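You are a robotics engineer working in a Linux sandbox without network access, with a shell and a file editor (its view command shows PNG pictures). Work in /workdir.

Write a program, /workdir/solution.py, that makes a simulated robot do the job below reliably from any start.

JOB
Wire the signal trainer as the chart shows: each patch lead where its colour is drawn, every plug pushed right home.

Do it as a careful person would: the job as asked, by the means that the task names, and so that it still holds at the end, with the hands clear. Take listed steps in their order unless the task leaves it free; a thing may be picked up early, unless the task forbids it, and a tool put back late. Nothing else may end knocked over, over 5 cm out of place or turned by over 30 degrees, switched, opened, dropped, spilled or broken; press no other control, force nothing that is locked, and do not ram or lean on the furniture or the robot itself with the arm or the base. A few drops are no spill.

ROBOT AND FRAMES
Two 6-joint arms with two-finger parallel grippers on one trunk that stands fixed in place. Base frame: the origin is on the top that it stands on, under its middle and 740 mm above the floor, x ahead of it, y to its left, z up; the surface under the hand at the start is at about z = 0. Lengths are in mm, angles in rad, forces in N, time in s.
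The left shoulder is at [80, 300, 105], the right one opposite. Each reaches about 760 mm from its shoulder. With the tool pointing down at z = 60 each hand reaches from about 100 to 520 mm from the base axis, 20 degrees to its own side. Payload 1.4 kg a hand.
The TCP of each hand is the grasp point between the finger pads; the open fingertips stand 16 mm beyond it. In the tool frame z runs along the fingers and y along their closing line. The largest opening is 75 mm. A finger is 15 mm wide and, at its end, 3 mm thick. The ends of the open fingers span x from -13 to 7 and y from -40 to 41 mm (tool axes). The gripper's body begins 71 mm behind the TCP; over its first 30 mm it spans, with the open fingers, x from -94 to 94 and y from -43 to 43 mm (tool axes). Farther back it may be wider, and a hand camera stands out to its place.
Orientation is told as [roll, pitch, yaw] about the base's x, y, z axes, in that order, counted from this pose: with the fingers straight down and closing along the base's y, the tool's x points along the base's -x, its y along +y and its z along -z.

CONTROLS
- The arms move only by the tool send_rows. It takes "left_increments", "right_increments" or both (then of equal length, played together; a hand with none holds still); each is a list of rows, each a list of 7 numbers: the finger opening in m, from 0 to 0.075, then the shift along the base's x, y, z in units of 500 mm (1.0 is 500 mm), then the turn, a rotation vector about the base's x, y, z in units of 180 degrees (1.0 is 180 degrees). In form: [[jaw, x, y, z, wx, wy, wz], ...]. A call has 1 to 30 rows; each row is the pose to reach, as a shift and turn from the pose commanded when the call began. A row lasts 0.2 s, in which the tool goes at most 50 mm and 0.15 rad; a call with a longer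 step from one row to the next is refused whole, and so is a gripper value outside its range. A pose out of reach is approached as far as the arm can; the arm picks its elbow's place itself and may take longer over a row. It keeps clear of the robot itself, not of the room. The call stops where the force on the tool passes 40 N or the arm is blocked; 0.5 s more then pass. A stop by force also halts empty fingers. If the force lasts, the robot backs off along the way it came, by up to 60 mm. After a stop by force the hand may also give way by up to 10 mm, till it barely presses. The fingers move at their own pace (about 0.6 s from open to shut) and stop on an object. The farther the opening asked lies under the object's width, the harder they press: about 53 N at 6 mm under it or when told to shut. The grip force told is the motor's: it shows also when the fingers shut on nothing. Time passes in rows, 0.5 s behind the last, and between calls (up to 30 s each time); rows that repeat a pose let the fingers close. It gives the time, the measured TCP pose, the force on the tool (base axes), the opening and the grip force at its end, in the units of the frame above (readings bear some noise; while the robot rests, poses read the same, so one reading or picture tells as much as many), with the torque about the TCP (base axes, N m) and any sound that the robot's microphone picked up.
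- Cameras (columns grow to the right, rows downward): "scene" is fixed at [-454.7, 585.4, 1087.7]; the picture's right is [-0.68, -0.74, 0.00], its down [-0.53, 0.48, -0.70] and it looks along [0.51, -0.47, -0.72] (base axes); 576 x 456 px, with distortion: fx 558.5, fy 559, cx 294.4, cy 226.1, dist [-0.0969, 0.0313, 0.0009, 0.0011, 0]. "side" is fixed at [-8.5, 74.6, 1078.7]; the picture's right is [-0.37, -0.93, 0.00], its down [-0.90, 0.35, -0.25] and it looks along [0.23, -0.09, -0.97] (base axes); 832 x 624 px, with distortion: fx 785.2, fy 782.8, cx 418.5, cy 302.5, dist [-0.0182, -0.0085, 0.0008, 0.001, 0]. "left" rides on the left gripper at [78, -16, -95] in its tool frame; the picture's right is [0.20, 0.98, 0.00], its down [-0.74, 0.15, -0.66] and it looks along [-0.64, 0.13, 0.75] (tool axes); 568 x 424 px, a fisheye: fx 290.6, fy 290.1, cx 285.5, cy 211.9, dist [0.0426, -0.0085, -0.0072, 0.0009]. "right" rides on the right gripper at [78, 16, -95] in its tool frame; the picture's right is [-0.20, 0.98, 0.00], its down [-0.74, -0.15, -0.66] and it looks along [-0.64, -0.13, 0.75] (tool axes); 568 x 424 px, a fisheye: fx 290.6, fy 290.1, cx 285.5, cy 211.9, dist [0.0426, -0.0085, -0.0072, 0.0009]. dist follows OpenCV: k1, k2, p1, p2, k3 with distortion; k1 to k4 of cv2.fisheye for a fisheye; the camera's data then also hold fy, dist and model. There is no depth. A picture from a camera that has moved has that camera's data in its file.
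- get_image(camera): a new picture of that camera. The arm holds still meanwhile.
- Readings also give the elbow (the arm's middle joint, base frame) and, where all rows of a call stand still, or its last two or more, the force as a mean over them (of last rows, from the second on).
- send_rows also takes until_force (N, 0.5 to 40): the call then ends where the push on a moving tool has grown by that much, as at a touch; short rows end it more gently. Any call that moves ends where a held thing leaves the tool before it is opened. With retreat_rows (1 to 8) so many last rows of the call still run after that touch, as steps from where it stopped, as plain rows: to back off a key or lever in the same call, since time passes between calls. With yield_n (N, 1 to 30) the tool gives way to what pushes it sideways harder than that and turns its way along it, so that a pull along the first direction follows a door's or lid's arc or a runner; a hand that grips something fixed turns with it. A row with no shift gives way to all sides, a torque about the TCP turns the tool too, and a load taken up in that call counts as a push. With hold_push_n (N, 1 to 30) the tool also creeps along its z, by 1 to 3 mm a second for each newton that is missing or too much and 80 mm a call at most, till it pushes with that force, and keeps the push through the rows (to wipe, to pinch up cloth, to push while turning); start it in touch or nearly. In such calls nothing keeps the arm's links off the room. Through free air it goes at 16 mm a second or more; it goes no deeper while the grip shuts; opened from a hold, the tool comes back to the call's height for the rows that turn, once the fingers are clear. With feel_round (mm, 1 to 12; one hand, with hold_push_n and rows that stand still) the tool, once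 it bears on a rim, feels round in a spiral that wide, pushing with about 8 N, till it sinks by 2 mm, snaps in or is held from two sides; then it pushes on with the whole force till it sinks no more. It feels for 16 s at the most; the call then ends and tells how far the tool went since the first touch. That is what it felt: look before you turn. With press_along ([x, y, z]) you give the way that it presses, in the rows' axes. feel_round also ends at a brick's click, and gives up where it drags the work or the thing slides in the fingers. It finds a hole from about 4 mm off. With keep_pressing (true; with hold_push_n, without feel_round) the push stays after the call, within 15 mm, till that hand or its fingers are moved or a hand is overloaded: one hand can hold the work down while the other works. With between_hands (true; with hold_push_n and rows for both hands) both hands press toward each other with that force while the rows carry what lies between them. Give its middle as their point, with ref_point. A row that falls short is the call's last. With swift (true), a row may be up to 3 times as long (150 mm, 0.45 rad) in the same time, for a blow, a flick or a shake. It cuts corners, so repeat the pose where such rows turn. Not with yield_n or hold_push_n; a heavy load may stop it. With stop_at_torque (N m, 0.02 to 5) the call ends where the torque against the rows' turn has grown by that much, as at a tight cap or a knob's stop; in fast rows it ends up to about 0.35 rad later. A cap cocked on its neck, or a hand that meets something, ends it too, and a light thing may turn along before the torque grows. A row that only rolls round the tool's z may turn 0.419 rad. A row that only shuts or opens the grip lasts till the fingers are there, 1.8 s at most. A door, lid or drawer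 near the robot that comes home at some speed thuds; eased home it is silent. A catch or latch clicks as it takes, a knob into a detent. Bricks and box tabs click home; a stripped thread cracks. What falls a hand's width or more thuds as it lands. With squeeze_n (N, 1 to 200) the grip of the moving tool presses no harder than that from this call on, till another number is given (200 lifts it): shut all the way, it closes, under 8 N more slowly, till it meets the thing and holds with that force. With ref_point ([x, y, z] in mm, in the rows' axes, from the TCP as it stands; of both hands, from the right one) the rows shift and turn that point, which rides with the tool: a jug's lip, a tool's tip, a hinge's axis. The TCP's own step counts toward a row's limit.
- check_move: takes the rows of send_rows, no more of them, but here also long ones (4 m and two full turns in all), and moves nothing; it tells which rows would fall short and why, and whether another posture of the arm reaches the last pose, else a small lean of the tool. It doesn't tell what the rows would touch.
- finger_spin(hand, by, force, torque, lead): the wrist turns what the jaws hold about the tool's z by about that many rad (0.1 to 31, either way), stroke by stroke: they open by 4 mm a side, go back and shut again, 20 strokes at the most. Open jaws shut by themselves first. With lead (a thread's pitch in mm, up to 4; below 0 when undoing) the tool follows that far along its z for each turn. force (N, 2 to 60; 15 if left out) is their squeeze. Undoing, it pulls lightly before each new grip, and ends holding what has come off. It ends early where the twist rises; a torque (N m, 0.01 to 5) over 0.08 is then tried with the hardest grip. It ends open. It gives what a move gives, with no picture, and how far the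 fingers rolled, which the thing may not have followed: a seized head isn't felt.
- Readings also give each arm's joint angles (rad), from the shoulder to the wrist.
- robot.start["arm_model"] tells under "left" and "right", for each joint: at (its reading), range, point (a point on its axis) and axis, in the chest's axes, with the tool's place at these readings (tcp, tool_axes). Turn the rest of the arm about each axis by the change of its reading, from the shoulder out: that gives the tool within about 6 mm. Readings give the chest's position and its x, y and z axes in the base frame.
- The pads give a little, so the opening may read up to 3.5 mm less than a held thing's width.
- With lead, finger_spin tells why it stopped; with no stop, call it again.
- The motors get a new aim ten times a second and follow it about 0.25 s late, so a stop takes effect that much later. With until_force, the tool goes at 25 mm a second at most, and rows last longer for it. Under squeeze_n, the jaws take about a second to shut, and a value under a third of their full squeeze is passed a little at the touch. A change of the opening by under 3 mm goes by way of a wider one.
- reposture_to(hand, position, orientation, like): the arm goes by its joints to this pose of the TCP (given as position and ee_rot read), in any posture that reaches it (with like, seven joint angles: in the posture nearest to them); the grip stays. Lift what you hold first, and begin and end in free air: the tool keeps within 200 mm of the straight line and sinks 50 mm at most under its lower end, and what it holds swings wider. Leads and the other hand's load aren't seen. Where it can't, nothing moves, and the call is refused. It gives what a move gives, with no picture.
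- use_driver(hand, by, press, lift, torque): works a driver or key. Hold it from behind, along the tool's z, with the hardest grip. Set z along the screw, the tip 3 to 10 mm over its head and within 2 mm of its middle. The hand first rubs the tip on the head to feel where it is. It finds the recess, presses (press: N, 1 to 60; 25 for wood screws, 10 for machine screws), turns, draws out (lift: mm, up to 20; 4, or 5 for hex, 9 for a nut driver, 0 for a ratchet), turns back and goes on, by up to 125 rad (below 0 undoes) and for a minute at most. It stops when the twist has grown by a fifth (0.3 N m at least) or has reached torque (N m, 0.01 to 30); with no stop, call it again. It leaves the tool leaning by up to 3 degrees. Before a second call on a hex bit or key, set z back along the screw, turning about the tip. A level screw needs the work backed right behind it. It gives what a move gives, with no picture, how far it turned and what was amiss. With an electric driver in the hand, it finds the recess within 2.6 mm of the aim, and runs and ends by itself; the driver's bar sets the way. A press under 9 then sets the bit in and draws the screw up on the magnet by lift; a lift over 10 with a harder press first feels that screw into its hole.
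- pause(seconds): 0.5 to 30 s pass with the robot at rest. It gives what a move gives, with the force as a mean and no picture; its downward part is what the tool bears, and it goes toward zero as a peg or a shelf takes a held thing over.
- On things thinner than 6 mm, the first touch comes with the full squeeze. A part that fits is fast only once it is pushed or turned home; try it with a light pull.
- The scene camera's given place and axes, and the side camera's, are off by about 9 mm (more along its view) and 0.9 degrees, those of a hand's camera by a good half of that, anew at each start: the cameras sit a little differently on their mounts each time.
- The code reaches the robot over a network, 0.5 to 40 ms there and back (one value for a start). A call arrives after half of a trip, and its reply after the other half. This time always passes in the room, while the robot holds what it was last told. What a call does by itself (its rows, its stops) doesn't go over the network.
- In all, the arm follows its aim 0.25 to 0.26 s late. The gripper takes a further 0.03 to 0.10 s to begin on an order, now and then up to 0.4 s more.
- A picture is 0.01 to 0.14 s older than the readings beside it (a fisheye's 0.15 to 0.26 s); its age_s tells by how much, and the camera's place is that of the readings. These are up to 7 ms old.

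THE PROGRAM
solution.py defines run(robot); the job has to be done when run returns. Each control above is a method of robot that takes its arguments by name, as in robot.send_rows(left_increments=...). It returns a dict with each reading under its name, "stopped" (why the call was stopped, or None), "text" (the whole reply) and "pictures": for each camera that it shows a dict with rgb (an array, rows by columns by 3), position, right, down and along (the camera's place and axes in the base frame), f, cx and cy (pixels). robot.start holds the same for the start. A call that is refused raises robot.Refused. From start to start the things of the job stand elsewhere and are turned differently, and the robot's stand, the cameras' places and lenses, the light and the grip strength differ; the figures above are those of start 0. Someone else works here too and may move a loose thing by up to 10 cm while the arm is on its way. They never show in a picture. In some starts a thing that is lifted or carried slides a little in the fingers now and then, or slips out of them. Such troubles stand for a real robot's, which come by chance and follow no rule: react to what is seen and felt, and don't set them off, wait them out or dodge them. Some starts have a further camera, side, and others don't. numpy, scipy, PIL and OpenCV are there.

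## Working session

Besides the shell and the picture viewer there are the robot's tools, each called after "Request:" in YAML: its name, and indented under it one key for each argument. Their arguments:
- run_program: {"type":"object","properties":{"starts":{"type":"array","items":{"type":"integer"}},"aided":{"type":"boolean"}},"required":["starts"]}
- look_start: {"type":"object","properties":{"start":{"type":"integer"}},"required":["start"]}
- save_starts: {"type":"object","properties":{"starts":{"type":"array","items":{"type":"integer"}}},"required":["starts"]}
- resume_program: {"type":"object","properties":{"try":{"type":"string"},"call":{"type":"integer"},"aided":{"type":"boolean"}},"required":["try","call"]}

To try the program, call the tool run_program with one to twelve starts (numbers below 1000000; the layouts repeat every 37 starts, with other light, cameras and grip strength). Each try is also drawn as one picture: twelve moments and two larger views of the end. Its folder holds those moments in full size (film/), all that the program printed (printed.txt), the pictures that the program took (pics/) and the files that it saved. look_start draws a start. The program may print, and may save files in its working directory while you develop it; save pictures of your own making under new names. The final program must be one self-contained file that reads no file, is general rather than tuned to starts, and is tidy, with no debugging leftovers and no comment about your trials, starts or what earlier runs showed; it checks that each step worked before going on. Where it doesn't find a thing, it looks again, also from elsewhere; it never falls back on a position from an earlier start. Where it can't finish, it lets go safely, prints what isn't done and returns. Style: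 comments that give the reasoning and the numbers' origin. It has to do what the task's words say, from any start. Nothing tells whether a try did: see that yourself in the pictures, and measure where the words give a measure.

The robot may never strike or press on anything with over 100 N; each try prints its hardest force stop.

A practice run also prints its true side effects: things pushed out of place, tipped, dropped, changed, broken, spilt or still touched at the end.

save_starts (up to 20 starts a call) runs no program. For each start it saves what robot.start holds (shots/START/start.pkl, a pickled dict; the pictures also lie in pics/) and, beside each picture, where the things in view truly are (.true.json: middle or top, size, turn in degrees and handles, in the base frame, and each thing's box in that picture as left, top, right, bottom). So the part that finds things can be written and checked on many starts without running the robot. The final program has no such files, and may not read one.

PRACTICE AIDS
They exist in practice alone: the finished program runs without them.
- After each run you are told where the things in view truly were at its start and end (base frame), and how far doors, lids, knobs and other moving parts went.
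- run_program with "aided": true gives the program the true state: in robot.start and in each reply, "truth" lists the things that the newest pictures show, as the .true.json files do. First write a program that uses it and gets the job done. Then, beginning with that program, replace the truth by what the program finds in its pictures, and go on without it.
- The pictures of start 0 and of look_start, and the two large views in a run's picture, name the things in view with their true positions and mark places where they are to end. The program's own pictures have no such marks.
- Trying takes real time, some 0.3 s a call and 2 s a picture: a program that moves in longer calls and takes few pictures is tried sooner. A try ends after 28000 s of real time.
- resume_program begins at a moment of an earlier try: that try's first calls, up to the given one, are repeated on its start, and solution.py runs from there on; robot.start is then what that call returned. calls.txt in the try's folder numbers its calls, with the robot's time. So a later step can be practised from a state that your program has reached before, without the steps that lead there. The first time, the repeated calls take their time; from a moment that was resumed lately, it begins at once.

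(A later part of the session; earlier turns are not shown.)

```bash
cd /workdir && wc -l src/*.py && cat src/a_geom.py src/b_arm.py
```

```text
   226 src/a_geom.py
   182 src/b_arm.py
   162 src/c_panel.py
   215 src/d_plug.py
   381 src/e_bench.py
    85 src/f_chart.py
   309 src/g_setup.py
   817 src/h_job.py
  2377 total
import collections
import contextlib
import copy
import itertools

import cv2
import numpy as np
from scipy import ndimage
from scipy.optimize import least_squares
from scipy.spatial.transform import Rotation

UP = np.array([0., 0., 1.])
DOWN = np.diag([-1., 1., -1.])      # tool axes at roll = pitch = yaw = 0
DEG = np.pi / 180


# ---------------------------------------------------------------- geometry

def turn(axis, angle):
    """Rotation matrices about base axis 0, 1 or 2, for any array of angles."""
    angle = np.asarray(angle, float)
    i, j = (axis + 1) % 3, (axis + 2) % 3
    R = np.zeros(angle.shape + (3, 3))
    R[..., axis, axis] = 1
    R[..., i, i] = R[..., j, j] = np.cos(angle)
    R[..., j, i] = np.sin(angle)
    R[..., i, j] = -np.sin(angle)
    return R


def exp_rot(v):
    """Rotation matrices for any array of rotation vectors."""
    cross, angle = np.cross(np.eye(3), np.asarray(v, float)[..., None, :]), norm(v)[..., None, None] / np.pi
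    return np.eye(3) + np.sinc(angle) * cross + np.sinc(angle / 2) ** 2 / 2 * cross @ cross


def log_rot(R):
    return Rotation.from_matrix(R).as_rotvec()


def inv(R):
    return np.swapaxes(R, -1, -2)


def apply(R, v):
    return (R @ np.asarray(v, float)[..., None])[..., 0]


def vec(*parts):
    return np.stack(np.broadcast_arrays(*parts), -1).astype(float)


def norm(v):
    return np.linalg.norm(v, axis=-1)


def unit(v):
    return v / (norm(v)[..., None] + 1e-12)


def heading(angle):
    return vec(np.cos(angle), np.sin(angle), 0)


def bearing(v):
    return np.arctan2(v[..., 1], v[..., 0])


def wrap(angle):
    return (angle + np.pi) % (2 * np.pi) - np.pi


def combos(*axes):
    """Every combination of the given values, as one flat array for each axis."""
    return [a.ravel() for a in np.meshgrid(*axes, indexing='ij')]


def tool_axes(side, tilt):
    """Tool with its camera side toward the bearing `side`; tilt > 0 lifts that side."""
    return turn(2, np.asarray(side) + np.pi) @ turn(1, tilt) @ DOWN


class Kinematics:
    """Closed-form model of an arm: a yaw joint, three parallel pitch joints, two wrist joints."""
    USED = [0, 1, 3, 4, 5, 6]           # the third of the seven listed joints is fixed

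    def __init__(self, start, hand):
        model, chest = start['arm_model'][hand], np.array(start['chest position'])
        at, self.range, points, axes = (np.array(model[k], float)[self.USED]
                                        for k in ('at', 'range', 'point', 'axis'))
        self.range[0] = np.sort(self.range[0] * np.sign(axes[0, 2]))    # the left yaw reads mirrored
        self.range[2, 0] = max(self.range[2, 0], .6)                    # a nearly stretched arm is limp
        # Turn the model to the posture with the upper arm upright and the tool straight down.
        chain = np.vstack([points, model['tcp']]) + chest
        change = np.array([0, 0, 1, 1, 1, 0]) * np.pi / 2 - at
        for i in range(5, -1, -1):
            chain[i + 1:] = (chain[i + 1:] - chain[i]) @ exp_rot(unit(axes[i]) * change[i]).T + chain[i]
        self.base = chain[0] * [1, 1, 0]
        wrist = vec(chain[5, 0], self.base[1], chain[4, 2])
        self.wrist = DOWN @ (wrist - chain[6])
        # Links in the arm's plane, as complex numbers (outward + i * up).
        self.links = np.diff(np.vstack([self.base, chain[1:4], wrist]) @ [1, 0, 1j])

    def plane(self, q):
        pitch = np.cumsum(q[..., :4] * [0, 1, 1, 1], -1) - np.array([0, 0, .5, 1]) * np.pi
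        return np.cumsum(self.links * np.exp(-1j * pitch), -1), pitch[..., 3]

    def joints(self, q):
        """Places of shoulder, elbow, wrist pitch joint and wrist centre."""
        c = self.plane(q)[0]
        return self.base + c.real[..., None] * heading(q[..., :1]) + c.imag[..., None] * UP

    def forward(self, q):
        R = (turn(2, q[..., 0]) @ turn(1, self.plane(q)[1]) @ turn(0, np.pi / 2 - q[..., 4])
             @ turn(2, -q[..., 5]) @ DOWN)
        return self.joints(q)[..., 3, :] - R @ self.wrist, R

    def inverse(self, p, R):
        w = p + R @ self.wrist - self.base
        yaw = bearing(w)
        M = turn(2, -yaw) @ R @ DOWN
        pitch = np.arctan2(M[..., 0, 2], M[..., 2, 2])
        shoulder, upper, fore, last = self.links
        c = np.hypot(w[..., 0], w[..., 1]) + 1j * w[..., 2] - shoulder - last * np.exp(-1j * pitch)
        bend = np.arccos(np.clip((abs(c) ** 2 - abs(upper) ** 2 - abs(fore) ** 2)
                                 / (2 * abs(upper * fore)), -1, 1))
        lean = np.angle((abs(upper) + abs(fore) * np.exp(-1j * bend)) * upper / c)
        elbow = bend + np.angle(fore / upper) + np.pi / 2
        return vec(yaw, lean, elbow, pitch + np.pi - lean - elbow,
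                   np.pi / 2 + np.arcsin(np.clip(M[..., 1, 2], -1, 1)),
                   -np.arctan2(M[..., 1, 0], M[..., 1, 1]))

    def margin(self, q):
        """Distance (rad) to the nearest joint limit."""
        return np.minimum(q - self.range[:, 0], self.range[:, 1] - q).min(-1)

    def limited(self, q):
        return np.clip(q, self.range[:, 0] + .03, self.range[:, 1] - .03)

    def jacobian(self, q, point):
        """Motion (m/rad) of a point of the tool for each joint."""
        p, R = self.forward(q + 1e-4 * np.eye(7, 6))
        moved = p + R @ point
        return (moved[:6] - moved[6]).T * 10

    def gravity(self, q):
        """Rough weight torques (N m), from lumped masses (kg) along a light arm."""
        def energy(q):
            z = self.plane(q)[0].imag
            p, R = self.forward(q)
            return (z @ [.75, 1.25, .95, .4] + .7 * (p + R @ [-40, 0, -110])[..., 2]) * 9.81e-3
        e = energy(q[..., None, :] + 1e-4 * np.eye(7, 6))
        return (e[..., 6:] - e[..., :6]) / 1e-4


class View:
    """A picture with its lens and its place; the columns of R are right, down and along."""

    def __init__(self, picture, t=None, R=None):
        self.picture, self.rgb = picture, picture['rgb']
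        self.t = np.array(picture['position'], float) if t is None else t
        self.R = R if R is not None else Rotation.from_matrix(
            np.array([picture[k] for k in ('right', 'down', 'along')]).T).as_matrix()
        self.focal = np.array([picture['f'], picture.get('fy', picture['f'])])
        self.centre = np.array([picture['cx'], picture['cy']])
        self.dist = np.array(picture.get('dist', np.zeros(5)), float)
        self.fisheye = picture.get('model') == 'fisheye'

    def at(self, t, R):
        view = copy.copy(self)
        view.t, view.R = t, R
        return view

    def within(self, t, R):
        """The same view, told in the frame that stands at (t, R)."""
        return self.at(R.T @ (self.t - t), R.T @ self.R)

    def lens(self, c):
        """Pixels of points in camera axes; points far outside the lens's field land off the picture."""
        x, y, z = c[..., 0], c[..., 1], c[..., 2]
        r = np.hypot(x, y) + 1e-9
        angle = np.arctan2(r, z)
        if self.fisheye:
            gain = angle * np.polyval(np.r_[self.dist[3::-1], 1], angle * angle) / r
            flat = np.where((angle < 1.25)[..., None], c[..., :2] * gain[..., None], 9)
        else:
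            k1, k2, p1, p2, k3 = self.dist
            x, y = x / np.maximum(z, 1), y / np.maximum(z, 1)
            r2 = x * x + y * y
            gain = 1 + r2 * (k1 + r2 * (k2 + r2 * k3))
            flat = np.where((angle < .85)[..., None],
                            vec(x * gain + 2 * p1 * x * y + p2 * (r2 + 2 * x * x),
                                y * gain + 2 * p2 * x * y + p1 * (r2 + 2 * y * y)), 9)
        return flat * self.focal + self.centre

    def project(self, points):
        return self.lens((points - self.t) @ self.R)

    def ray(self, uv):
        flat = (np.asarray(uv, float) - self.centre) / self.focal
        if self.fisheye:
            angle = r = norm(flat)
            for _ in range(8):
                angle = r / np.polyval(np.r_[self.dist[3::-1], 1], np.minimum(angle, 1.25) ** 2)
            c = np.concatenate([unit(flat) * np.sin(angle)[..., None], np.cos(angle)[..., None]], -1)
        else:
            flat = cv2.undistortPoints(flat.reshape(-1, 1, 2), np.eye(3), self.dist).reshape(flat.shape)
            c = unit(vec(flat[..., 0], flat[..., 1], 1))
        return c @ self.R.T

    def on_plane(self, uv, z):
        ray = self.ray(uv)
        return self.t + ray * (z - self.t[2]) / ray[..., 2:]


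def sample(image, uv):
    """Bilinear values of an image at any array of pixels; 0 outside."""
    flat = uv.reshape(-1, 2).astype(np.float32)
    n = len(flat)
    flat = np.pad(flat, ((0, -n % 1024), (0, 0))).reshape(-1, 1024, 2)
    values = cv2.remap(image, flat, None, cv2.INTER_LINEAR)
    return values.reshape((-1,) + image.shape[2:])[:n].reshape(uv.shape[:-1] + image.shape[2:])


def grid(x0, x1, y0, y1, step, z=0.):
    return vec(np.arange(x0, x1, step)[:, None], np.arange(y0, y1, step), z)


# ---------------------------------------------------------------- one arm

STIFFNESS = np.array([80., 80., 80., 10., 10., 10.])        # of the joint servos, N m/rad
PLAY = np.array([9., 15., 15., 14., 14., 12.]) * 1e-3       # friction torque over stiffness, rad
# What is calibrated, as (usual value, spread): joint zeros (rad), sag under weight (rad/N m),
# backlash of the gears (rad), the camera's shift (mm) and turn (rad) on its mount, and the
# lean of the arm's base (rad).
USUAL, SPREAD = np.array(
    [(0, .015), (0, .01), (0, .01), (0, .035), (0, .035), (0, .035)]
    + [(0, 1e-9), (.0005, .001), (.0005, .001), (.004, .004), (0, .003), (0, 1e-9)]
    + [(.0025, .002), (.0005, .001), (.0005, .001), (.0005, .001), (.001, .002), (.001, .002)]
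    + [(0, 5)] * 3 + [(0, .007)] * 3 + [(0, .006)] * 2).T


class Arm:
    """Moves one arm in calibrated coordinates.

    A joint stays put until its aim is PLAY ahead of it, so every aim is given that lead in
    the direction in which the joint has to go. `lag` is the aim's present lead.
    """

    def __init__(self, robot, hand):
        self.robot, self.hand = robot, hand
        self.kin = Kinematics(robot.start, hand)
        self.errors = USUAL.copy()
        self.lag = np.zeros(6)
        self.jaw = robot.start[hand + '_width']
        self.white = np.ones(3)
        self.held = self.tether = None  # the grip on the plug in hand, and its cable
        self.sounds = ''
        self.mount = View(robot.start['pictures'][hand]).within(*self.read_pose(robot.start))
        self.note(robot.start)

    def read_pose(self, reply):
        return (np.array(reply[self.hand + '_position'], float),
                Rotation.from_euler('xyz', reply[self.hand + '_ee_rot']).as_matrix() @ DOWN)

    def note(self, reply):
        self.reply = reply
        self.sounds += str(reply.get('heard') or '')
        self.q = self.kin.inverse(*self.read_pose(reply))
        self.width = reply[self.hand + '_width']
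        self.force = np.array(reply[self.hand + '_force'])
        self.squeeze = reply[self.hand + '_finger_force']

    def bend(self, q, lag=0., errors=None):
        """True joint angles less the motors' angles."""
        errors = self.errors if errors is None else errors
        return errors[:6] + errors[6:12] * self.kin.gravity(q) - errors[12:18] * np.clip(lag / PLAY, -1, 1)

    def place(self, q, lag=0., errors=None):
        """Where the tool truly is at the motor angles q."""
        errors = self.errors if errors is None else errors
        p, R = self.kin.forward(q + self.bend(q, lag, errors))
        lean = exp_rot(np.r_[errors[24:], 0])
        return (p - self.kin.base) @ lean.T + self.kin.base, lean @ R

    @property
    def pose(self):
        return self.place(self.q, self.lag)

    def solve(self, p, R, lag=0.):
        lean = exp_rot(np.r_[self.errors[24:], 0])
        q = self.kin.inverse((p - self.kin.base) @ lean + self.kin.base, lean.T @ R)
        return q - self.bend(q - self.errors[:6], lag)

    def reach(self, p, R):
        """Motor angles for these places of the TCP. High up the wrist cannot keep the tool's tilt,
        which then gives way about the fingertips, no more than it must."""
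        axis = np.cross(heading(bearing(p - self.kin.base)), UP)
        q = self.solve(p[:, None], exp_rot(np.arange(0, 76, 3)[:, None] * DEG * axis[:, None]) @ R[..., None, :, :])
        return self.kin.limited(q[np.arange(len(p)), (q[..., 3] < self.kin.range[3, 1] - .04).argmax(1)])

    def camera(self, errors=None):
        """The camera's calibrated place in the tool frame."""
        errors = self.errors if errors is None else errors
        return self.mount.t + errors[18:21], exp_rot(errors[21:24]) @ self.mount.R

    def view(self, picture, q, lag):
        (p, R), (t, M) = self.place(q, lag), self.camera()
        view = View(picture, p + R @ t, R @ M)
        view.arm, view.q, view.lag, view.width = self, q, lag, self.width
        return view

    def look(self):
        picture = self.robot.get_image(camera=self.hand)['pictures'][self.hand]
        return self.view(picture, self.q.copy(), self.lag.copy())

    def send(self, aims, hold=1, touching=False, **options):
        """Plays joint aims as rows; returns why the call was stopped, if it was."""
        before, aims = self.q, np.array([self.q + self.lag, *aims, *[aims[-1]] * hold])
        p, R = self.kin.forward(aims)
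        rows = np.c_[np.full(len(aims) - 1, self.jaw / 1000), (p[1:] - p[0]) / 500,
                     log_rot(R[1:] @ R[0].T) / np.pi]
        self.note(self.robot.send_rows(**{self.hand + '_increments': rows.tolist()}, **options))
        self.aim, self.lag = aims[-1], aims[-1] - self.q
        self.stopped = self.reply['stopped'] or 'out of reach' in self.reply['text'] and abs(self.lag).max() > .1 and 'out of reach'
        if self.tether:
            self.tether = self.tether.after(self.q[None] if self.stopped else aims)
        if self.stopped:
            self.lag = np.zeros(6)          # a stop sets the aim to where the arm is
        elif not touching:
            # A joint that has travelled trails by its whole play, whatever was believed before.
            last = aims[-1] - aims[-2 - hold]
            travelled = (abs(self.q - before) > .02) & (abs(last) > .004)
            self.lag = np.where(travelled, PLAY * np.sign(last), np.clip(self.lag, -PLAY, PLAY))
        return self.stopped

    def held_back(self, bend):
        """Whether something bends the wrist by that many rad or pulls the hand aside, once it has settled."""
        aim = self.aim
        for attempt in range(2):
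            strain = abs(aim - self.q) - PLAY
            if strain[3:].max() < bend and strain[:3].max() < .12 and norm(self.force[:2]) < 17:
                return False
            self.lag = aim - self.q
            if not attempt:
                self.send([aim], touching=True)
        return True

    def play(self, aims, step=35., hold=1, **options):
        """Sends aims in rows of at most `step` mm and 0.11 rad, in as many calls as it takes."""
        for _ in range(12):
            rows, last = [], self.q + self.lag
            for aim in aims:
                p, R = self.kin.forward(np.linspace(last, aim, 9))
                n = int(8 * max(norm(np.diff(p, axis=0)).max() / step,
                                norm(log_rot(R[1:] @ inv(R[:-1]))).max() / .11)) + 1
                rows += list(np.linspace(last, aim, n + 1)[1:])
                last = aim
            if len(rows) + hold <= 30:
                return self.send(rows, hold=hold, **options)
            if self.send(rows[:25], hold=0, **options):
                return self.stopped
            aims = rows[25:]
        return 'the arm does not follow'

    def follow(self, path, **options):
        """Takes the joints through the given motor angles."""
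        q, lag, aims = self.q, self.lag, []
        for goal in path:
            moves = abs(goal - q) > .0015
            q, lag = np.where(moves, goal, q), np.where(moves, PLAY * np.sign(goal - q), lag)
            aims.append(q + lag)
        return self.play(aims, **options)

    def straight(self, p, R=None, pitch=12.):
        """Motor angles along the straight way to a pose."""
        p0, R0 = self.pose
        w = np.zeros(3) if R is None else log_rot(R @ R0.T)
        part = np.linspace(0, 1, int(max(norm(p - p0) / pitch, norm(w) / .09)) + 2)[1:, None]
        return self.solve(p0 + part * (p - p0), exp_rot(part * w) @ R0, self.lag)

    def glide(self, p, R=None, **options):
        return self.follow(self.straight(p, R), **options)

    def pushing(self, p, R, force, point):
        """The aim at which the soft joints hold a pose while the tool's `point` exerts `force`."""
        q = self.solve(p, R)
        return q + self.kin.jacobian(q, point).T @ force / STIFFNESS

    def grip(self, opening, **options):
        self.jaw = opening
        return self.send([self.q + self.lag], hold=0, touching=True, **options)

    def align(self, point, goal):
        """Turns the wrist until the shoulder alone can lower the tool's `point` onto `goal`.

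        The large joints stick and slip by 2 to 4 mm at the tool, the wrist by less than 1 mm if it
        always comes slowly from the same side. Returns the joints' remaining changes.
        """
        wrist, used = np.array([0, 0, 0, 1, 1, 0]), [1, 3, 4]
        for attempt in range(6):
            (p, R), change = self.pose, np.zeros(6)
            change[used] = np.linalg.solve(self.kin.jacobian(self.q, point)[:, used] * 1e3, goal - p - R @ point)
            if attempt == 5 or attempt and norm(change * wrist) < .003:
                return change
            lead = self.lag if attempt else np.where(wrist, PLAY, self.lag)
            aim = self.q + lead + change * wrist
            self.send([aim - back * wrist for back in (.06, .06, .04, .025, .018, .012, .008, .004, 0)], touching=True)
```

```bash
cd /workdir && cat src/c_panel.py src/d_plug.py
```

```text
# ---------------------------------------------------------------- the trainer's panel

# The trainer's frame stands on the table under the middle of the controller's row of sockets,
# x toward the chart, y to the left. Its sizes were measured with the calibrated hand cameras.
TOP = 51.
CASE = np.array([[-129., -143.5, 0.], [38.5, 143.5, TOP]])
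MIDDLE = np.r_[CASE.mean(0)[:2], TOP]
SOCKETS = np.array([[0, 122.5 - 35 * i, TOP] for i in range(8)]
                   + [[-66.9, y, TOP] for y in (114, 76, 19, -19, -76, -114)])
LABELS = ['24 V', 'IN 1', 'IN 2', 'OUT 1', 'OUT 2', 'OUT 3', 'COM 1', 'COM 2',
          'MOTOR +', 'MOTOR -', 'SENSOR +', 'SENSOR -', 'LAMP +', 'LAMP -']
KNOBS = np.array([[-100., 95.], [-100., 0.], [-100., -95.]])    # motor, sensor and lamp, 25 mm high
COLLARS = 'rggyyykkrkrkrk'
COLLAR_RADIUS = 7.1
# How a collar darkens the white panel, as a direction in log RGB.
COLLAR_TINTS = {'r': (.13, .7, .7), 'g': (.72, .36, .6), 'y': (.02, .2, .98), 'k': (.58, .58, .58)}


def collar_maps(plan, step):
    """For each collar colour, how much each spot of a plan view looks like such a socket."""
    plan = np.log(plan.astype(np.float32) + 12)
    n = int(13 / step) + 1
    x, y = np.mgrid[-n:n + 1, -n:n + 1] * step
    r, contrast = np.hypot(x, y), []
    for k in range(6):
        sector = np.cos(np.arctan2(y, x) - k * np.pi / 3) > .8
        inner, outer = sector & (r > 2.9) & (r < 6.7), sector & (r > 9.3) & (r < 12.5)
        contrast.append(cv2.filter2D(plan, -1, outer / outer.sum() - inner / inner.sum()))
    contrast = np.array(contrast)
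    all_round = np.clip(np.sort(contrast[..., 2], 0)[:3].mean(0) / .45, 0, 1)
    tint = unit(np.median(contrast, 0))
    return {k: (all_round * np.clip(1 - norm(tint - v) / .55, 0, 1)).astype(np.float32)
            for k, v in COLLAR_TINTS.items()}


def search_panel(view, area, step, yaws):
    """Best (score, x, y, yaw) of the socket pattern within area = (x0, x1, y0, y1)."""
    spots = grid(*area, step, TOP)
    maps = {k: cv2.dilate(m, np.ones((int(6 / step),) * 2))
            for k, m in collar_maps(sample(view.rgb, view.project(spots)), step).items()}
    best = (0., 0., 0., 0.)
    for yaw in yaws:
        shifts = np.round(SOCKETS @ turn(2, yaw).T / step).astype(int)
        total = sum(np.roll(maps[k], -s[:2], (0, 1)) for s, k in zip(shifts, COLLARS))
        i = np.unravel_index(cv2.blur(total, (3, 3)).argmax(), total.shape)
        best = max(best, (total[i], *spots[i][:2], yaw))
    return best


def resect(view, points, pixels, scale, shift=25., twist=.08, guess=None):
    """The view moved so that the points fall on the pixels; errors over `scale` px count less."""
    def moved(x):
        return view.at(view.t + x[:3] * shift, exp_rot(x[3:] * twist) @ view.R)

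    def misfit(x):
        e = moved(x).project(points) - pixels
        size = norm(e)[:, None] / scale + 1e-9
        return np.r_[(e * np.sqrt(np.log1p(size * size)) / size).ravel() * 2 / scale, x]
    guess = guess or view
    return moved(least_squares(misfit, np.r_[(guess.t - view.t) / shift, log_rot(guess.R @ view.R.T) / twist]).x)


def collar_centres(view, span):
    """Pixels of the collars whose rims are found within `span` mm of where `view` expects them."""
    out = heading(np.arange(32) * np.pi / 16)
    radii = COLLAR_RADIUS + np.arange(-span - 1, span + 1.01, .25)
    blue = sample(view.rgb[..., 2].astype(np.float32),
                  view.project(SOCKETS[:, None, None] + out[:, None] * radii[:, None]))
    slope = 4 * ndimage.gaussian_filter1d(np.log(blue + 40), 1.6, order=1, mode='nearest')[..., 4:-4]
    peak = slope.argmax(2)
    inner = np.clip(peak, 1, slope.shape[2] - 2)
    a, b, c = (np.take_along_axis(slope, (inner + j)[..., None], 2)[..., 0] for j in (-1, 0, 1))
    rim = radii[4:-4][inner] + .25 * np.clip(.5 * (a - c) / (a - 2 * b + c - 1e-9), -1, 1) - COLLAR_RADIUS
    model, found = out + UP, {}
    for i, seen in enumerate((peak == inner) & (b > .1)):
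        weight = seen * 1.
        for scale in (1.5, 1, .6, .4, .3):
            x = np.linalg.lstsq(np.vstack([model * weight[:, None], UP]), np.r_[rim[i] * weight, 0], rcond=None)[0]
            weight = seen / (1 + ((rim[i] - model @ x) / scale) ** 2)
        if (seen & (abs(rim[i] - model @ x) < .4)).sum() >= 20 and abs(x[2]) < .9:
            found[i] = view.project(SOCKETS[i] + x * [1, 1, 0])
    return found


def find_collars(view, reach):
    """Socket numbers and pixels, from a view (in the trainer's frame) up to `reach` mm off."""
    score, x, y, yaw = search_panel(view, (-100 - reach, 30 + reach, -150 - reach, 150 + reach), 1.,
                                    np.arange(-8, 8.1, 2) * DEG)
    if score < 2:
        return {}
    view = view.within(vec(x, y, 0), turn(2, yaw))
    spots = grid(-95, 30, -150, 150, 1., TOP)
    maps, found = collar_maps(sample(view.rgb, view.project(spots)), 1.), {}
    for i, k in enumerate(COLLARS):
        near = maps[k] * (norm(spots - SOCKETS[i]) < 12)
        if near.max() > .25:
            found[i] = view.project(spots[near > .9 * near.max()].mean(0))
    for scale, span in ((4., 3), (.7, 2)):
        if len(found) >= 4:
            view = resect(view, SOCKETS[list(found)], np.array(list(found.values())), scale)
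            found = collar_centres(view, span)
    return {i: uv for i, uv in found.items() if norm(view.project(SOCKETS[i]) - uv) < 1.}


class Print:
    """The panel's lettering as the cameras saw it while bare: a landmark once plugs hide the collars."""
    STEP, HALF = .5, 18                 # mm per pixel; pixels from a patch's middle to its edge

    def __init__(self, views):
        self.spots = grid(CASE[0, 0] - 15, CASE[1, 0] + 15, CASE[0, 1] - 15, CASE[1, 1] + 15, self.STEP, TOP)
        self.ink = np.ma.median(np.ma.stack([self.plan(view) for view in views]), 0).filled(0).astype(np.float32)
        flat = ((norm(self.spots[..., None, :2] - KNOBS).min(-1) > 24)
                & (box_distance(self.spots * [1, 1, .5], *CASE) < -9))
        corners = cv2.goodFeaturesToTrack(self.ink, 110, .02, 15, mask=flat.astype(np.uint8), blockSize=15)
        self.marks = corners[:, 0, ::-1].astype(int)

    def plan(self, view, spots=None):
        uv = view.project(self.spots if spots is None else spots)
        shade = np.log(sample(view.rgb.min(-1).astype(np.float32), uv) + 25)
        seen = (sample(view.sight, uv) > .9).astype(np.float32)
        return np.ma.array(smooth(shade, .8) - smooth(shade * seen, 10) / (smooth(seen, 10) + 1e-6), mask=seen == 0)

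    def matches(self, view, reach):
        """Points of the print, and the pixels at which they show within `reach` mm of the expected."""
        plan, points, pixels = self.plan(view).filled(0).astype(np.float32), [], []
        a, b = self.HALF, self.HALF + int(reach / self.STEP)
        for i, j in self.marks:
            window = plan[i - b:i + b + 1, j - b:j + b + 1]
            score = cv2.matchTemplate(window, self.ink[i - a:i + a + 1, j - a:j + a + 1], cv2.TM_CCOEFF_NORMED)
            u, v = np.unravel_index(score.argmax(), score.shape)
            if score[u, v] > .75 and 0 < min(u, v) and max(u, v) < len(score) - 1:
                low, high = score[[u - 1, u], [v, v - 1]], score[[u + 1, u], [v, v + 1]]
                peak = [u, v] + .5 * (low - high) / (low + high - 2 * score[u, v] - 1e-9)
                points.append(self.spots[i, j])
                pixels.append(view.project(self.spots[i, j] + vec(*(peak - b + a) * self.STEP, 0)))
        return np.array(points), np.array(pixels)

    def search(self, view, reach=120):
        """The view moved over the panel, by up to `reach` mm and 24 degrees, to where the print fits best."""
        def coarse(plan):
            return cv2.resize(np.clip(plan, -.4, .1).astype(np.float32), None, fx=.25, fy=.25, interpolation=cv2.INTER_AREA)
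        low, high = self.spots[0, 0] - reach, self.spots[-1, -1] + reach
        plan, ink = coarse(self.plan(view, grid(low[0], high[0], low[1], high[1], self.STEP, TOP)).filled(0)), coarse(self.ink)
        fits, step = [], 4 * self.STEP
        for yaw in np.arange(-24, 24.1, 1.5) * DEG:
            spots = grid(low[0], high[0], low[1], high[1], step) @ turn(2, yaw).T
            score = cv2.matchTemplate(sample(plan, (spots - low)[..., 1::-1] / step), ink - ink.mean(), cv2.TM_CCORR)
            fits.append((score.max(), yaw, np.unravel_index(score.argmax(), score.shape)))
        _, yaw, shift = max(fits)
        return view.within(turn(2, yaw) @ vec(*np.multiply(shift, step) - reach, 0), turn(2, yaw))

    def register(self, view):
        """A view (in the trainer's frame) moved to where it truly was, or None if too little shows."""
        moved = view
        for reach, scale in ((12, 2.), (3, .5)):
            points, pixels = self.matches(moved, reach)
            if len(points) < 6:
                return None
            moved = resect(view, points, pixels, scale, 4., .015, moved)
        return moved if (norm(moved.project(points) - pixels) < 1).sum() >= 6 else None


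# ---------------------------------------------------------------- seeing plugs

# A plug's frame lies in the middle of its square body, x toward the pin's tip.
HALF_BODY = np.array([13., 6., 6.])
ROUNDING = 1.5
TIP = 30.
# Shares of red, green and blue under white balance, and how far from them a pixel may lie.
HUES = {'red': ((.66, .18, .16), .36), 'yellow': ((.485, .40, .115), .26),
        'blue': ((.175, .29, .535), .22), 'green': ((.215, .49, .295), .16),
        'white': ((.333, .333, .333), .055), 'black': ((.333, .333, .333), .15)}
GREYS = 'black', 'white'
TABLE_HUE = np.array([.30, .366, .334])


def smooth(image, sigma):
    return cv2.GaussianBlur(image, (0, 0), sigma)


def ramp(x, zero, one):
    return np.clip((x - zero) / (one - zero), 0, 1)


def colour_layers(view, colour):
    """Layers: how well a pixel fits a lead's colour, then its shade and two hue measures."""
    rgb = smooth(view.rgb.astype(np.float32), .6) / view.arm.white.astype(np.float32) + 1.5
    hue, shade = rgb / rgb.sum(-1, keepdims=True), np.log(rgb.mean(-1))
    centre, reach = HUES[colour]
    fits = ramp(norm(hue - centre), reach, .3 * reach)
    if colour in GREYS:
        # Shade is judged against the table nearby, which evens out shadows and exposure.
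        table = (norm(hue - TABLE_HUE) < .022)[::4, ::4].astype(np.float32)
        usual = (shade[::4, ::4] * table).sum() / table.sum() if table.sum() > 200 else np.percentile(shade, 85) - .5
        level = (smooth(shade[::4, ::4] * table, 5) + .02 * usual) / (smooth(table, 5) + .02)
        above = shade - cv2.resize(level, shade.shape[::-1])
        if colour == 'white':
            fits = fits * ramp(above, -.25, .2)
        else:                           # a deep shadow is as dark as the plug, but it is still green
            grey = ramp(hue[..., 1], TABLE_HUE[1], 1 / 3)
            fits = fits * ramp(above, 0, -.4) * ramp(grey - .55 * above, .6, 1.05)
    return np.dstack([fits, shade / .4, (hue[..., 1] - hue[..., 0]) / .066,
                      (hue[..., 1] - hue[..., 2]) / .1]).astype(np.float32)


class Clutter:
    """Tells for points of the table or the panel how plainly a lead covers them in all of some views."""

    def __init__(self, bench, views):
        self.bench, self.maps = bench, []
        for view in views:
            fits = np.array([colour_layers(view, colour)[..., 0] for colour in HUES]) * view.sight
            self.maps.append((view, np.dstack([fits.max(0), fits[:4].max(0)])))     # the panel is white and black

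    def __call__(self, points):
        floor = self.bench.floor(points)
        points = points * [1, 1, 0] + (floor[..., None] + 6) * UP
        covered = np.min([ramp(sample(fits, view.project(points)), .3, .7) for view, fits in self.maps], 0)
        return np.where(floor > 0, covered[..., 1], covered[..., 0])


def plug_axes(x):
    """x: middle (3), bearing of the pin, its dip, roll about it."""
    return turn(2, x[..., 3]) @ turn(1, x[..., 4]) @ turn(0, x[..., 5])


def plug_fit(view, layers, middle, axes, blur, shows=lambda points: 1.):
    """(support, length) of the outlines of plugs at many poses: support / length is 1 at best.

    The outline of the body and the sleeve behind it must part the lead's colour from other
    colours; the bare pin must differ from what lies beside it and beyond its tip. Only what
    `shows` past the fingers counts.
    """
    ray = unit(middle - view.t)[:, None]
    edges = inv(axes)
    across = np.cross(ray, edges)
    seen, across = norm(across), unit(across)
    corner = (np.sign(across @ axes) * (1 - np.eye(3)) * (HALF_BODY - ROUNDING)) @ edges + ROUNDING * across
    which = [0] * 5 + [1, 1, 2, 2]
    along = edges[:, which] * np.array([-10, -5, 0, 5, 10, -3.3, 3.3, -3.3, 3.3])[:, None]
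    axis, side = edges[:, :1], across[:, :1]
    along = np.concatenate([along, axis * np.array([-16., -19.5, -25.])[:, None]], 1)
    rim = np.concatenate([corner[:, which], side * np.array([3.7, 2.8, 1.8])[:, None]], 1)
    out = across[:, which + [0] * 3]
    depth = np.minimum(blur, np.r_[[9.] * 9, 3.7, 2.8, 1.8])[:, None]
    points = middle[:, None] + np.array([[along + s * (rim + d * out) for s in (1, -1)] for d in (-depth, blur)])
    inside, outside = sample(layers, view.project(points))[..., 0]
    weight = seen[:, which + [0] * 3] * np.r_[[5.] * 9, 3, 3, 3] * shows(points[0]) * np.ones_like(inside)
    support, length = ((inside - outside) * weight).sum((0, 2)), weight.sum((0, 2))

    onward = np.cross(side, ray)
    pin = axis * np.array([19., 22.5, 26., TIP - 1])[:, None]
    pin[:, 3:] -= onward * (blur - .6)
    beyond = axis * (TIP - 1) + onward * (blur + 1)
    points = np.concatenate([pin - .7 * side, pin + .7 * side, pin - (2.5 + blur) * side,
                             pin + (2.5 + blur) * side, beyond], 1)
    f = sample(layers, view.project(middle[:, None] + points))[..., 1:]
    f, beyond = f[:, :16].reshape(-1, 4, 4, 3), f[:, 16]

    def differs(a, b):
        return np.tanh(norm(a - b))
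    stands_out = (np.minimum(differs(f[:, :2], f[:, 2:3]), differs(f[:, :2], f[:, 3:])).mean(1)
                  * ramp(norm(f[:, :2, :, 1:]).mean(1), 2., 1.))
    ends = np.minimum(differs(beyond, f[:, 2, 3]), differs(beyond, f[:, 3, 3]))
    # Seen from behind, the body hides the pin's root, or all of it.
    clear = (np.array([19., 22.5, 26., TIP - 1]) - HALF_BODY[0]) * seen[:, :1] - 6 * (ray * axis).sum(-1)
    weight = np.array([6., 6., 6., 12.]) * ramp(clear, 0, 1.5) * shows(middle[:, None] + pin)
    return support + (stands_out * weight).sum(1) - ends * weight[:, 3], length + weight.sum(1)


def reversed_by(view, layers, middle, axis):
    """0 to 1: how much more plainly a cable runs on from the plug's tip than from its rear."""
    ray = unit(middle - view.t)
    side = unit(np.cross(ray, axis))
    angle = np.arange(-60, 61, 10)[:, None, None] * DEG
    along, across = (np.cos(a) * np.cross(side, ray) + np.sin(a) * side for a in (angle, angle + np.pi / 2))
    line = TIP * axis + along * np.array([4., 8, 12, 16])[:, None]
    on, left, right = (sample(layers, view.project(middle + np.array([line + d * across, -line - d * across])))[..., 0]
                       for d in (0, 4, -4))
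    tip, rear = (on - np.maximum(left, right)).mean(-1).max(-1)
    return np.clip(tip - rear, 0, 1)


def optimise(score, x, spread, rounds=14, size=240):
    """Cross-entropy search; score(population, blur) is asked with ever sharper outlines."""
    random = np.random.default_rng(0)
    shape = np.diag(spread)
    for blur in np.geomspace(2.5, .7, rounds):
        population = x + random.standard_normal((size, len(x))) @ shape
        best = population[np.argsort(-score(population, blur))[:size // 8]]
        cov = .7 * (best - x).T @ (best - x) / len(best) + .3 * shape.T @ shape
        x, shape = best.mean(0), np.linalg.cholesky(cov + 1e-12 * np.eye(len(x))).T
    return x


def resting_height(x):
    """Height of a plug's middle over the surface on which its body or its pin rests."""
    down = plug_axes(x)[..., 2, :]
    return np.maximum(abs(down) @ (HALF_BODY - ROUNDING) + ROUNDING, 2 - (TIP - 1) * down[..., 0])


def fit_plug(sights, x, floor, freedom):
    """Refines a plug's pose x in (view, layers) pairs; returns it and its worst fit in them.

    With `freedom` near 0 the plug lies flat at the height `floor`; at 1 its cable may have
    tipped it up, rolled it or lifted it off.
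    """
    def fits(population, blur):
        return np.array([plug_fit(v, layers, population[:, :3], plug_axes(population), blur)
                         for v, layers in sights])

    def score(population, blur):
        support, length = np.swapaxes(fits(population, blur), 0, 1)
        lifted = population[:, 2] - floor - resting_height(population)
        return ((support - .3 * length).sum(0) - 4 * np.log1p((lifted / 2) ** 2) - 3 * np.minimum(lifted + 2, 0) ** 2
                - 2 * ((population[:, 4:] / freedom / [.3, .45]) ** 2).sum(1))
    best = optimise(score, x, [2.5, 2.5, 1 + 2 * freedom, .2, .2 * freedom, .3 * freedom], rounds=16)
    support, length = fits(best[None], 1.5)[..., 0].T
    backward = np.mean([reversed_by(*sight, best[:3], plug_axes(best)[:, 0]) for sight in sights])
    return best, (support / length).min() - .35 * backward


def plug_candidates(view, layers, middles):
    """The few poses, at these middles and of any heading, that best fit a flat plug."""
    i, angle = combos(np.arange(len(middles)), np.arange(24) * np.pi / 12)
    poses = np.c_[middles[i], angle, np.zeros((len(i), 2))]
    fits = np.concatenate([np.divide(*plug_fit(view, layers, part[:, :3], plug_axes(part), 2.5))
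                           for part in np.array_split(poses, len(poses) // 4000 + 1)])
    chosen = []
    while len(chosen) < 8 and fits.max() > .25:
        chosen.append(poses[fits.argmax()])
        fits[(norm(poses[:, :3] - chosen[-1][:3]) < 14) & (np.cos(angle - chosen[-1][3]) > 0)] = 0
    return chosen


# How far a plug may stand proud of its socket (mm), and how it may be turned in it.
RISES, TWISTS = np.arange(-1, 7.1, .25), np.arange(0, 90, 5) * DEG
COLLAR_HEIGHT = 1.3
PROUD = 1.4                         # a plug that is home measures up to 1 mm, one on a cable 1.8 to 3.5


def seat_fit(view, layers, socket, colour):
    """How plainly a plug's lower edge shows over the socket's collar, for each twist and rise.

    The view is told in the trainer's frame, with the layers of all colours. Whatever its colour,
    the collar is darker than the plug, in whose shadow it lies. From 28 to 55 degrees above the
    panel, this tells the rise to 0.5 mm; other views count for nothing.
    """
    others = [layers[c][..., 0] for c in ('red', 'green', 'yellow', 'blue') if c != colour and c[0] != COLLARS[socket]]
    layers = np.dstack([layers[colour][..., :2], (1 - np.max(others, 0)) * view.sight])
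    ray = unit(SOCKETS[socket] - view.t)
    face = (TWISTS[:, None] + np.arange(4) * np.pi / 2)[:, None, :, None]
    out, along = heading(face), heading(face + np.pi / 2)
    below = unit(np.cross(along, ray))
    below *= np.sign((below * (out - UP)).sum(-1, keepdims=True))
    edge = (SOCKETS[socket] + (6 - ROUNDING) * out + np.linspace(-3.6, 3.6, 7)[:, None] * along + ROUNDING * below
            + (COLLAR_HEIGHT + ROUNDING + RISES)[:, None, None, None] * UP)
    below = below * max(.6, 1.2 * norm(SOCKETS[socket] - view.t) / view.focal[0])
    body, inside, outside = (sample(layers, view.project(p)) for p in (edge + 4 * UP, edge - below, edge + below))
    weight = ramp(-out @ unit(ray * [1, 1, 0]), .3, 1) * body[..., 0] * outside[..., 2]
    telling = ramp(abs(np.arcsin(-ray[2]) - 41 * DEG), 18 * DEG, 12 * DEG) * (norm(SOCKETS[socket] - view.t) < 280)
    return (np.tanh(np.maximum(inside - outside, 0)[..., 1]) * weight).mean(-1).sum(-1) * telling


def standing(view, layers, socket):
    """How plainly a plug stands in a socket: over 0.7 in a free view, under 0.5 if the socket is bare."""
    points = SOCKETS[socket] + np.array([[0, 2, 4], [16, 20, 24]])[..., None, None] * UP + 3 * heading(np.arange(6) * np.pi / 3)
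    return sample(layers, view.project(points))[..., 0].mean((1, 2)).min()


def seat_of(fit, twist):
    """(plainness, twist, rise) of the best fit; a plug seldom turns from the twist it was left at."""
    fit = fit * (.7 + .3 * np.cos(4 * (TWISTS - twist)))[:, None]
    i, j = np.unravel_index(fit.argmax(), fit.shape)
    return fit[i, j], TWISTS[i], RISES[j]
```

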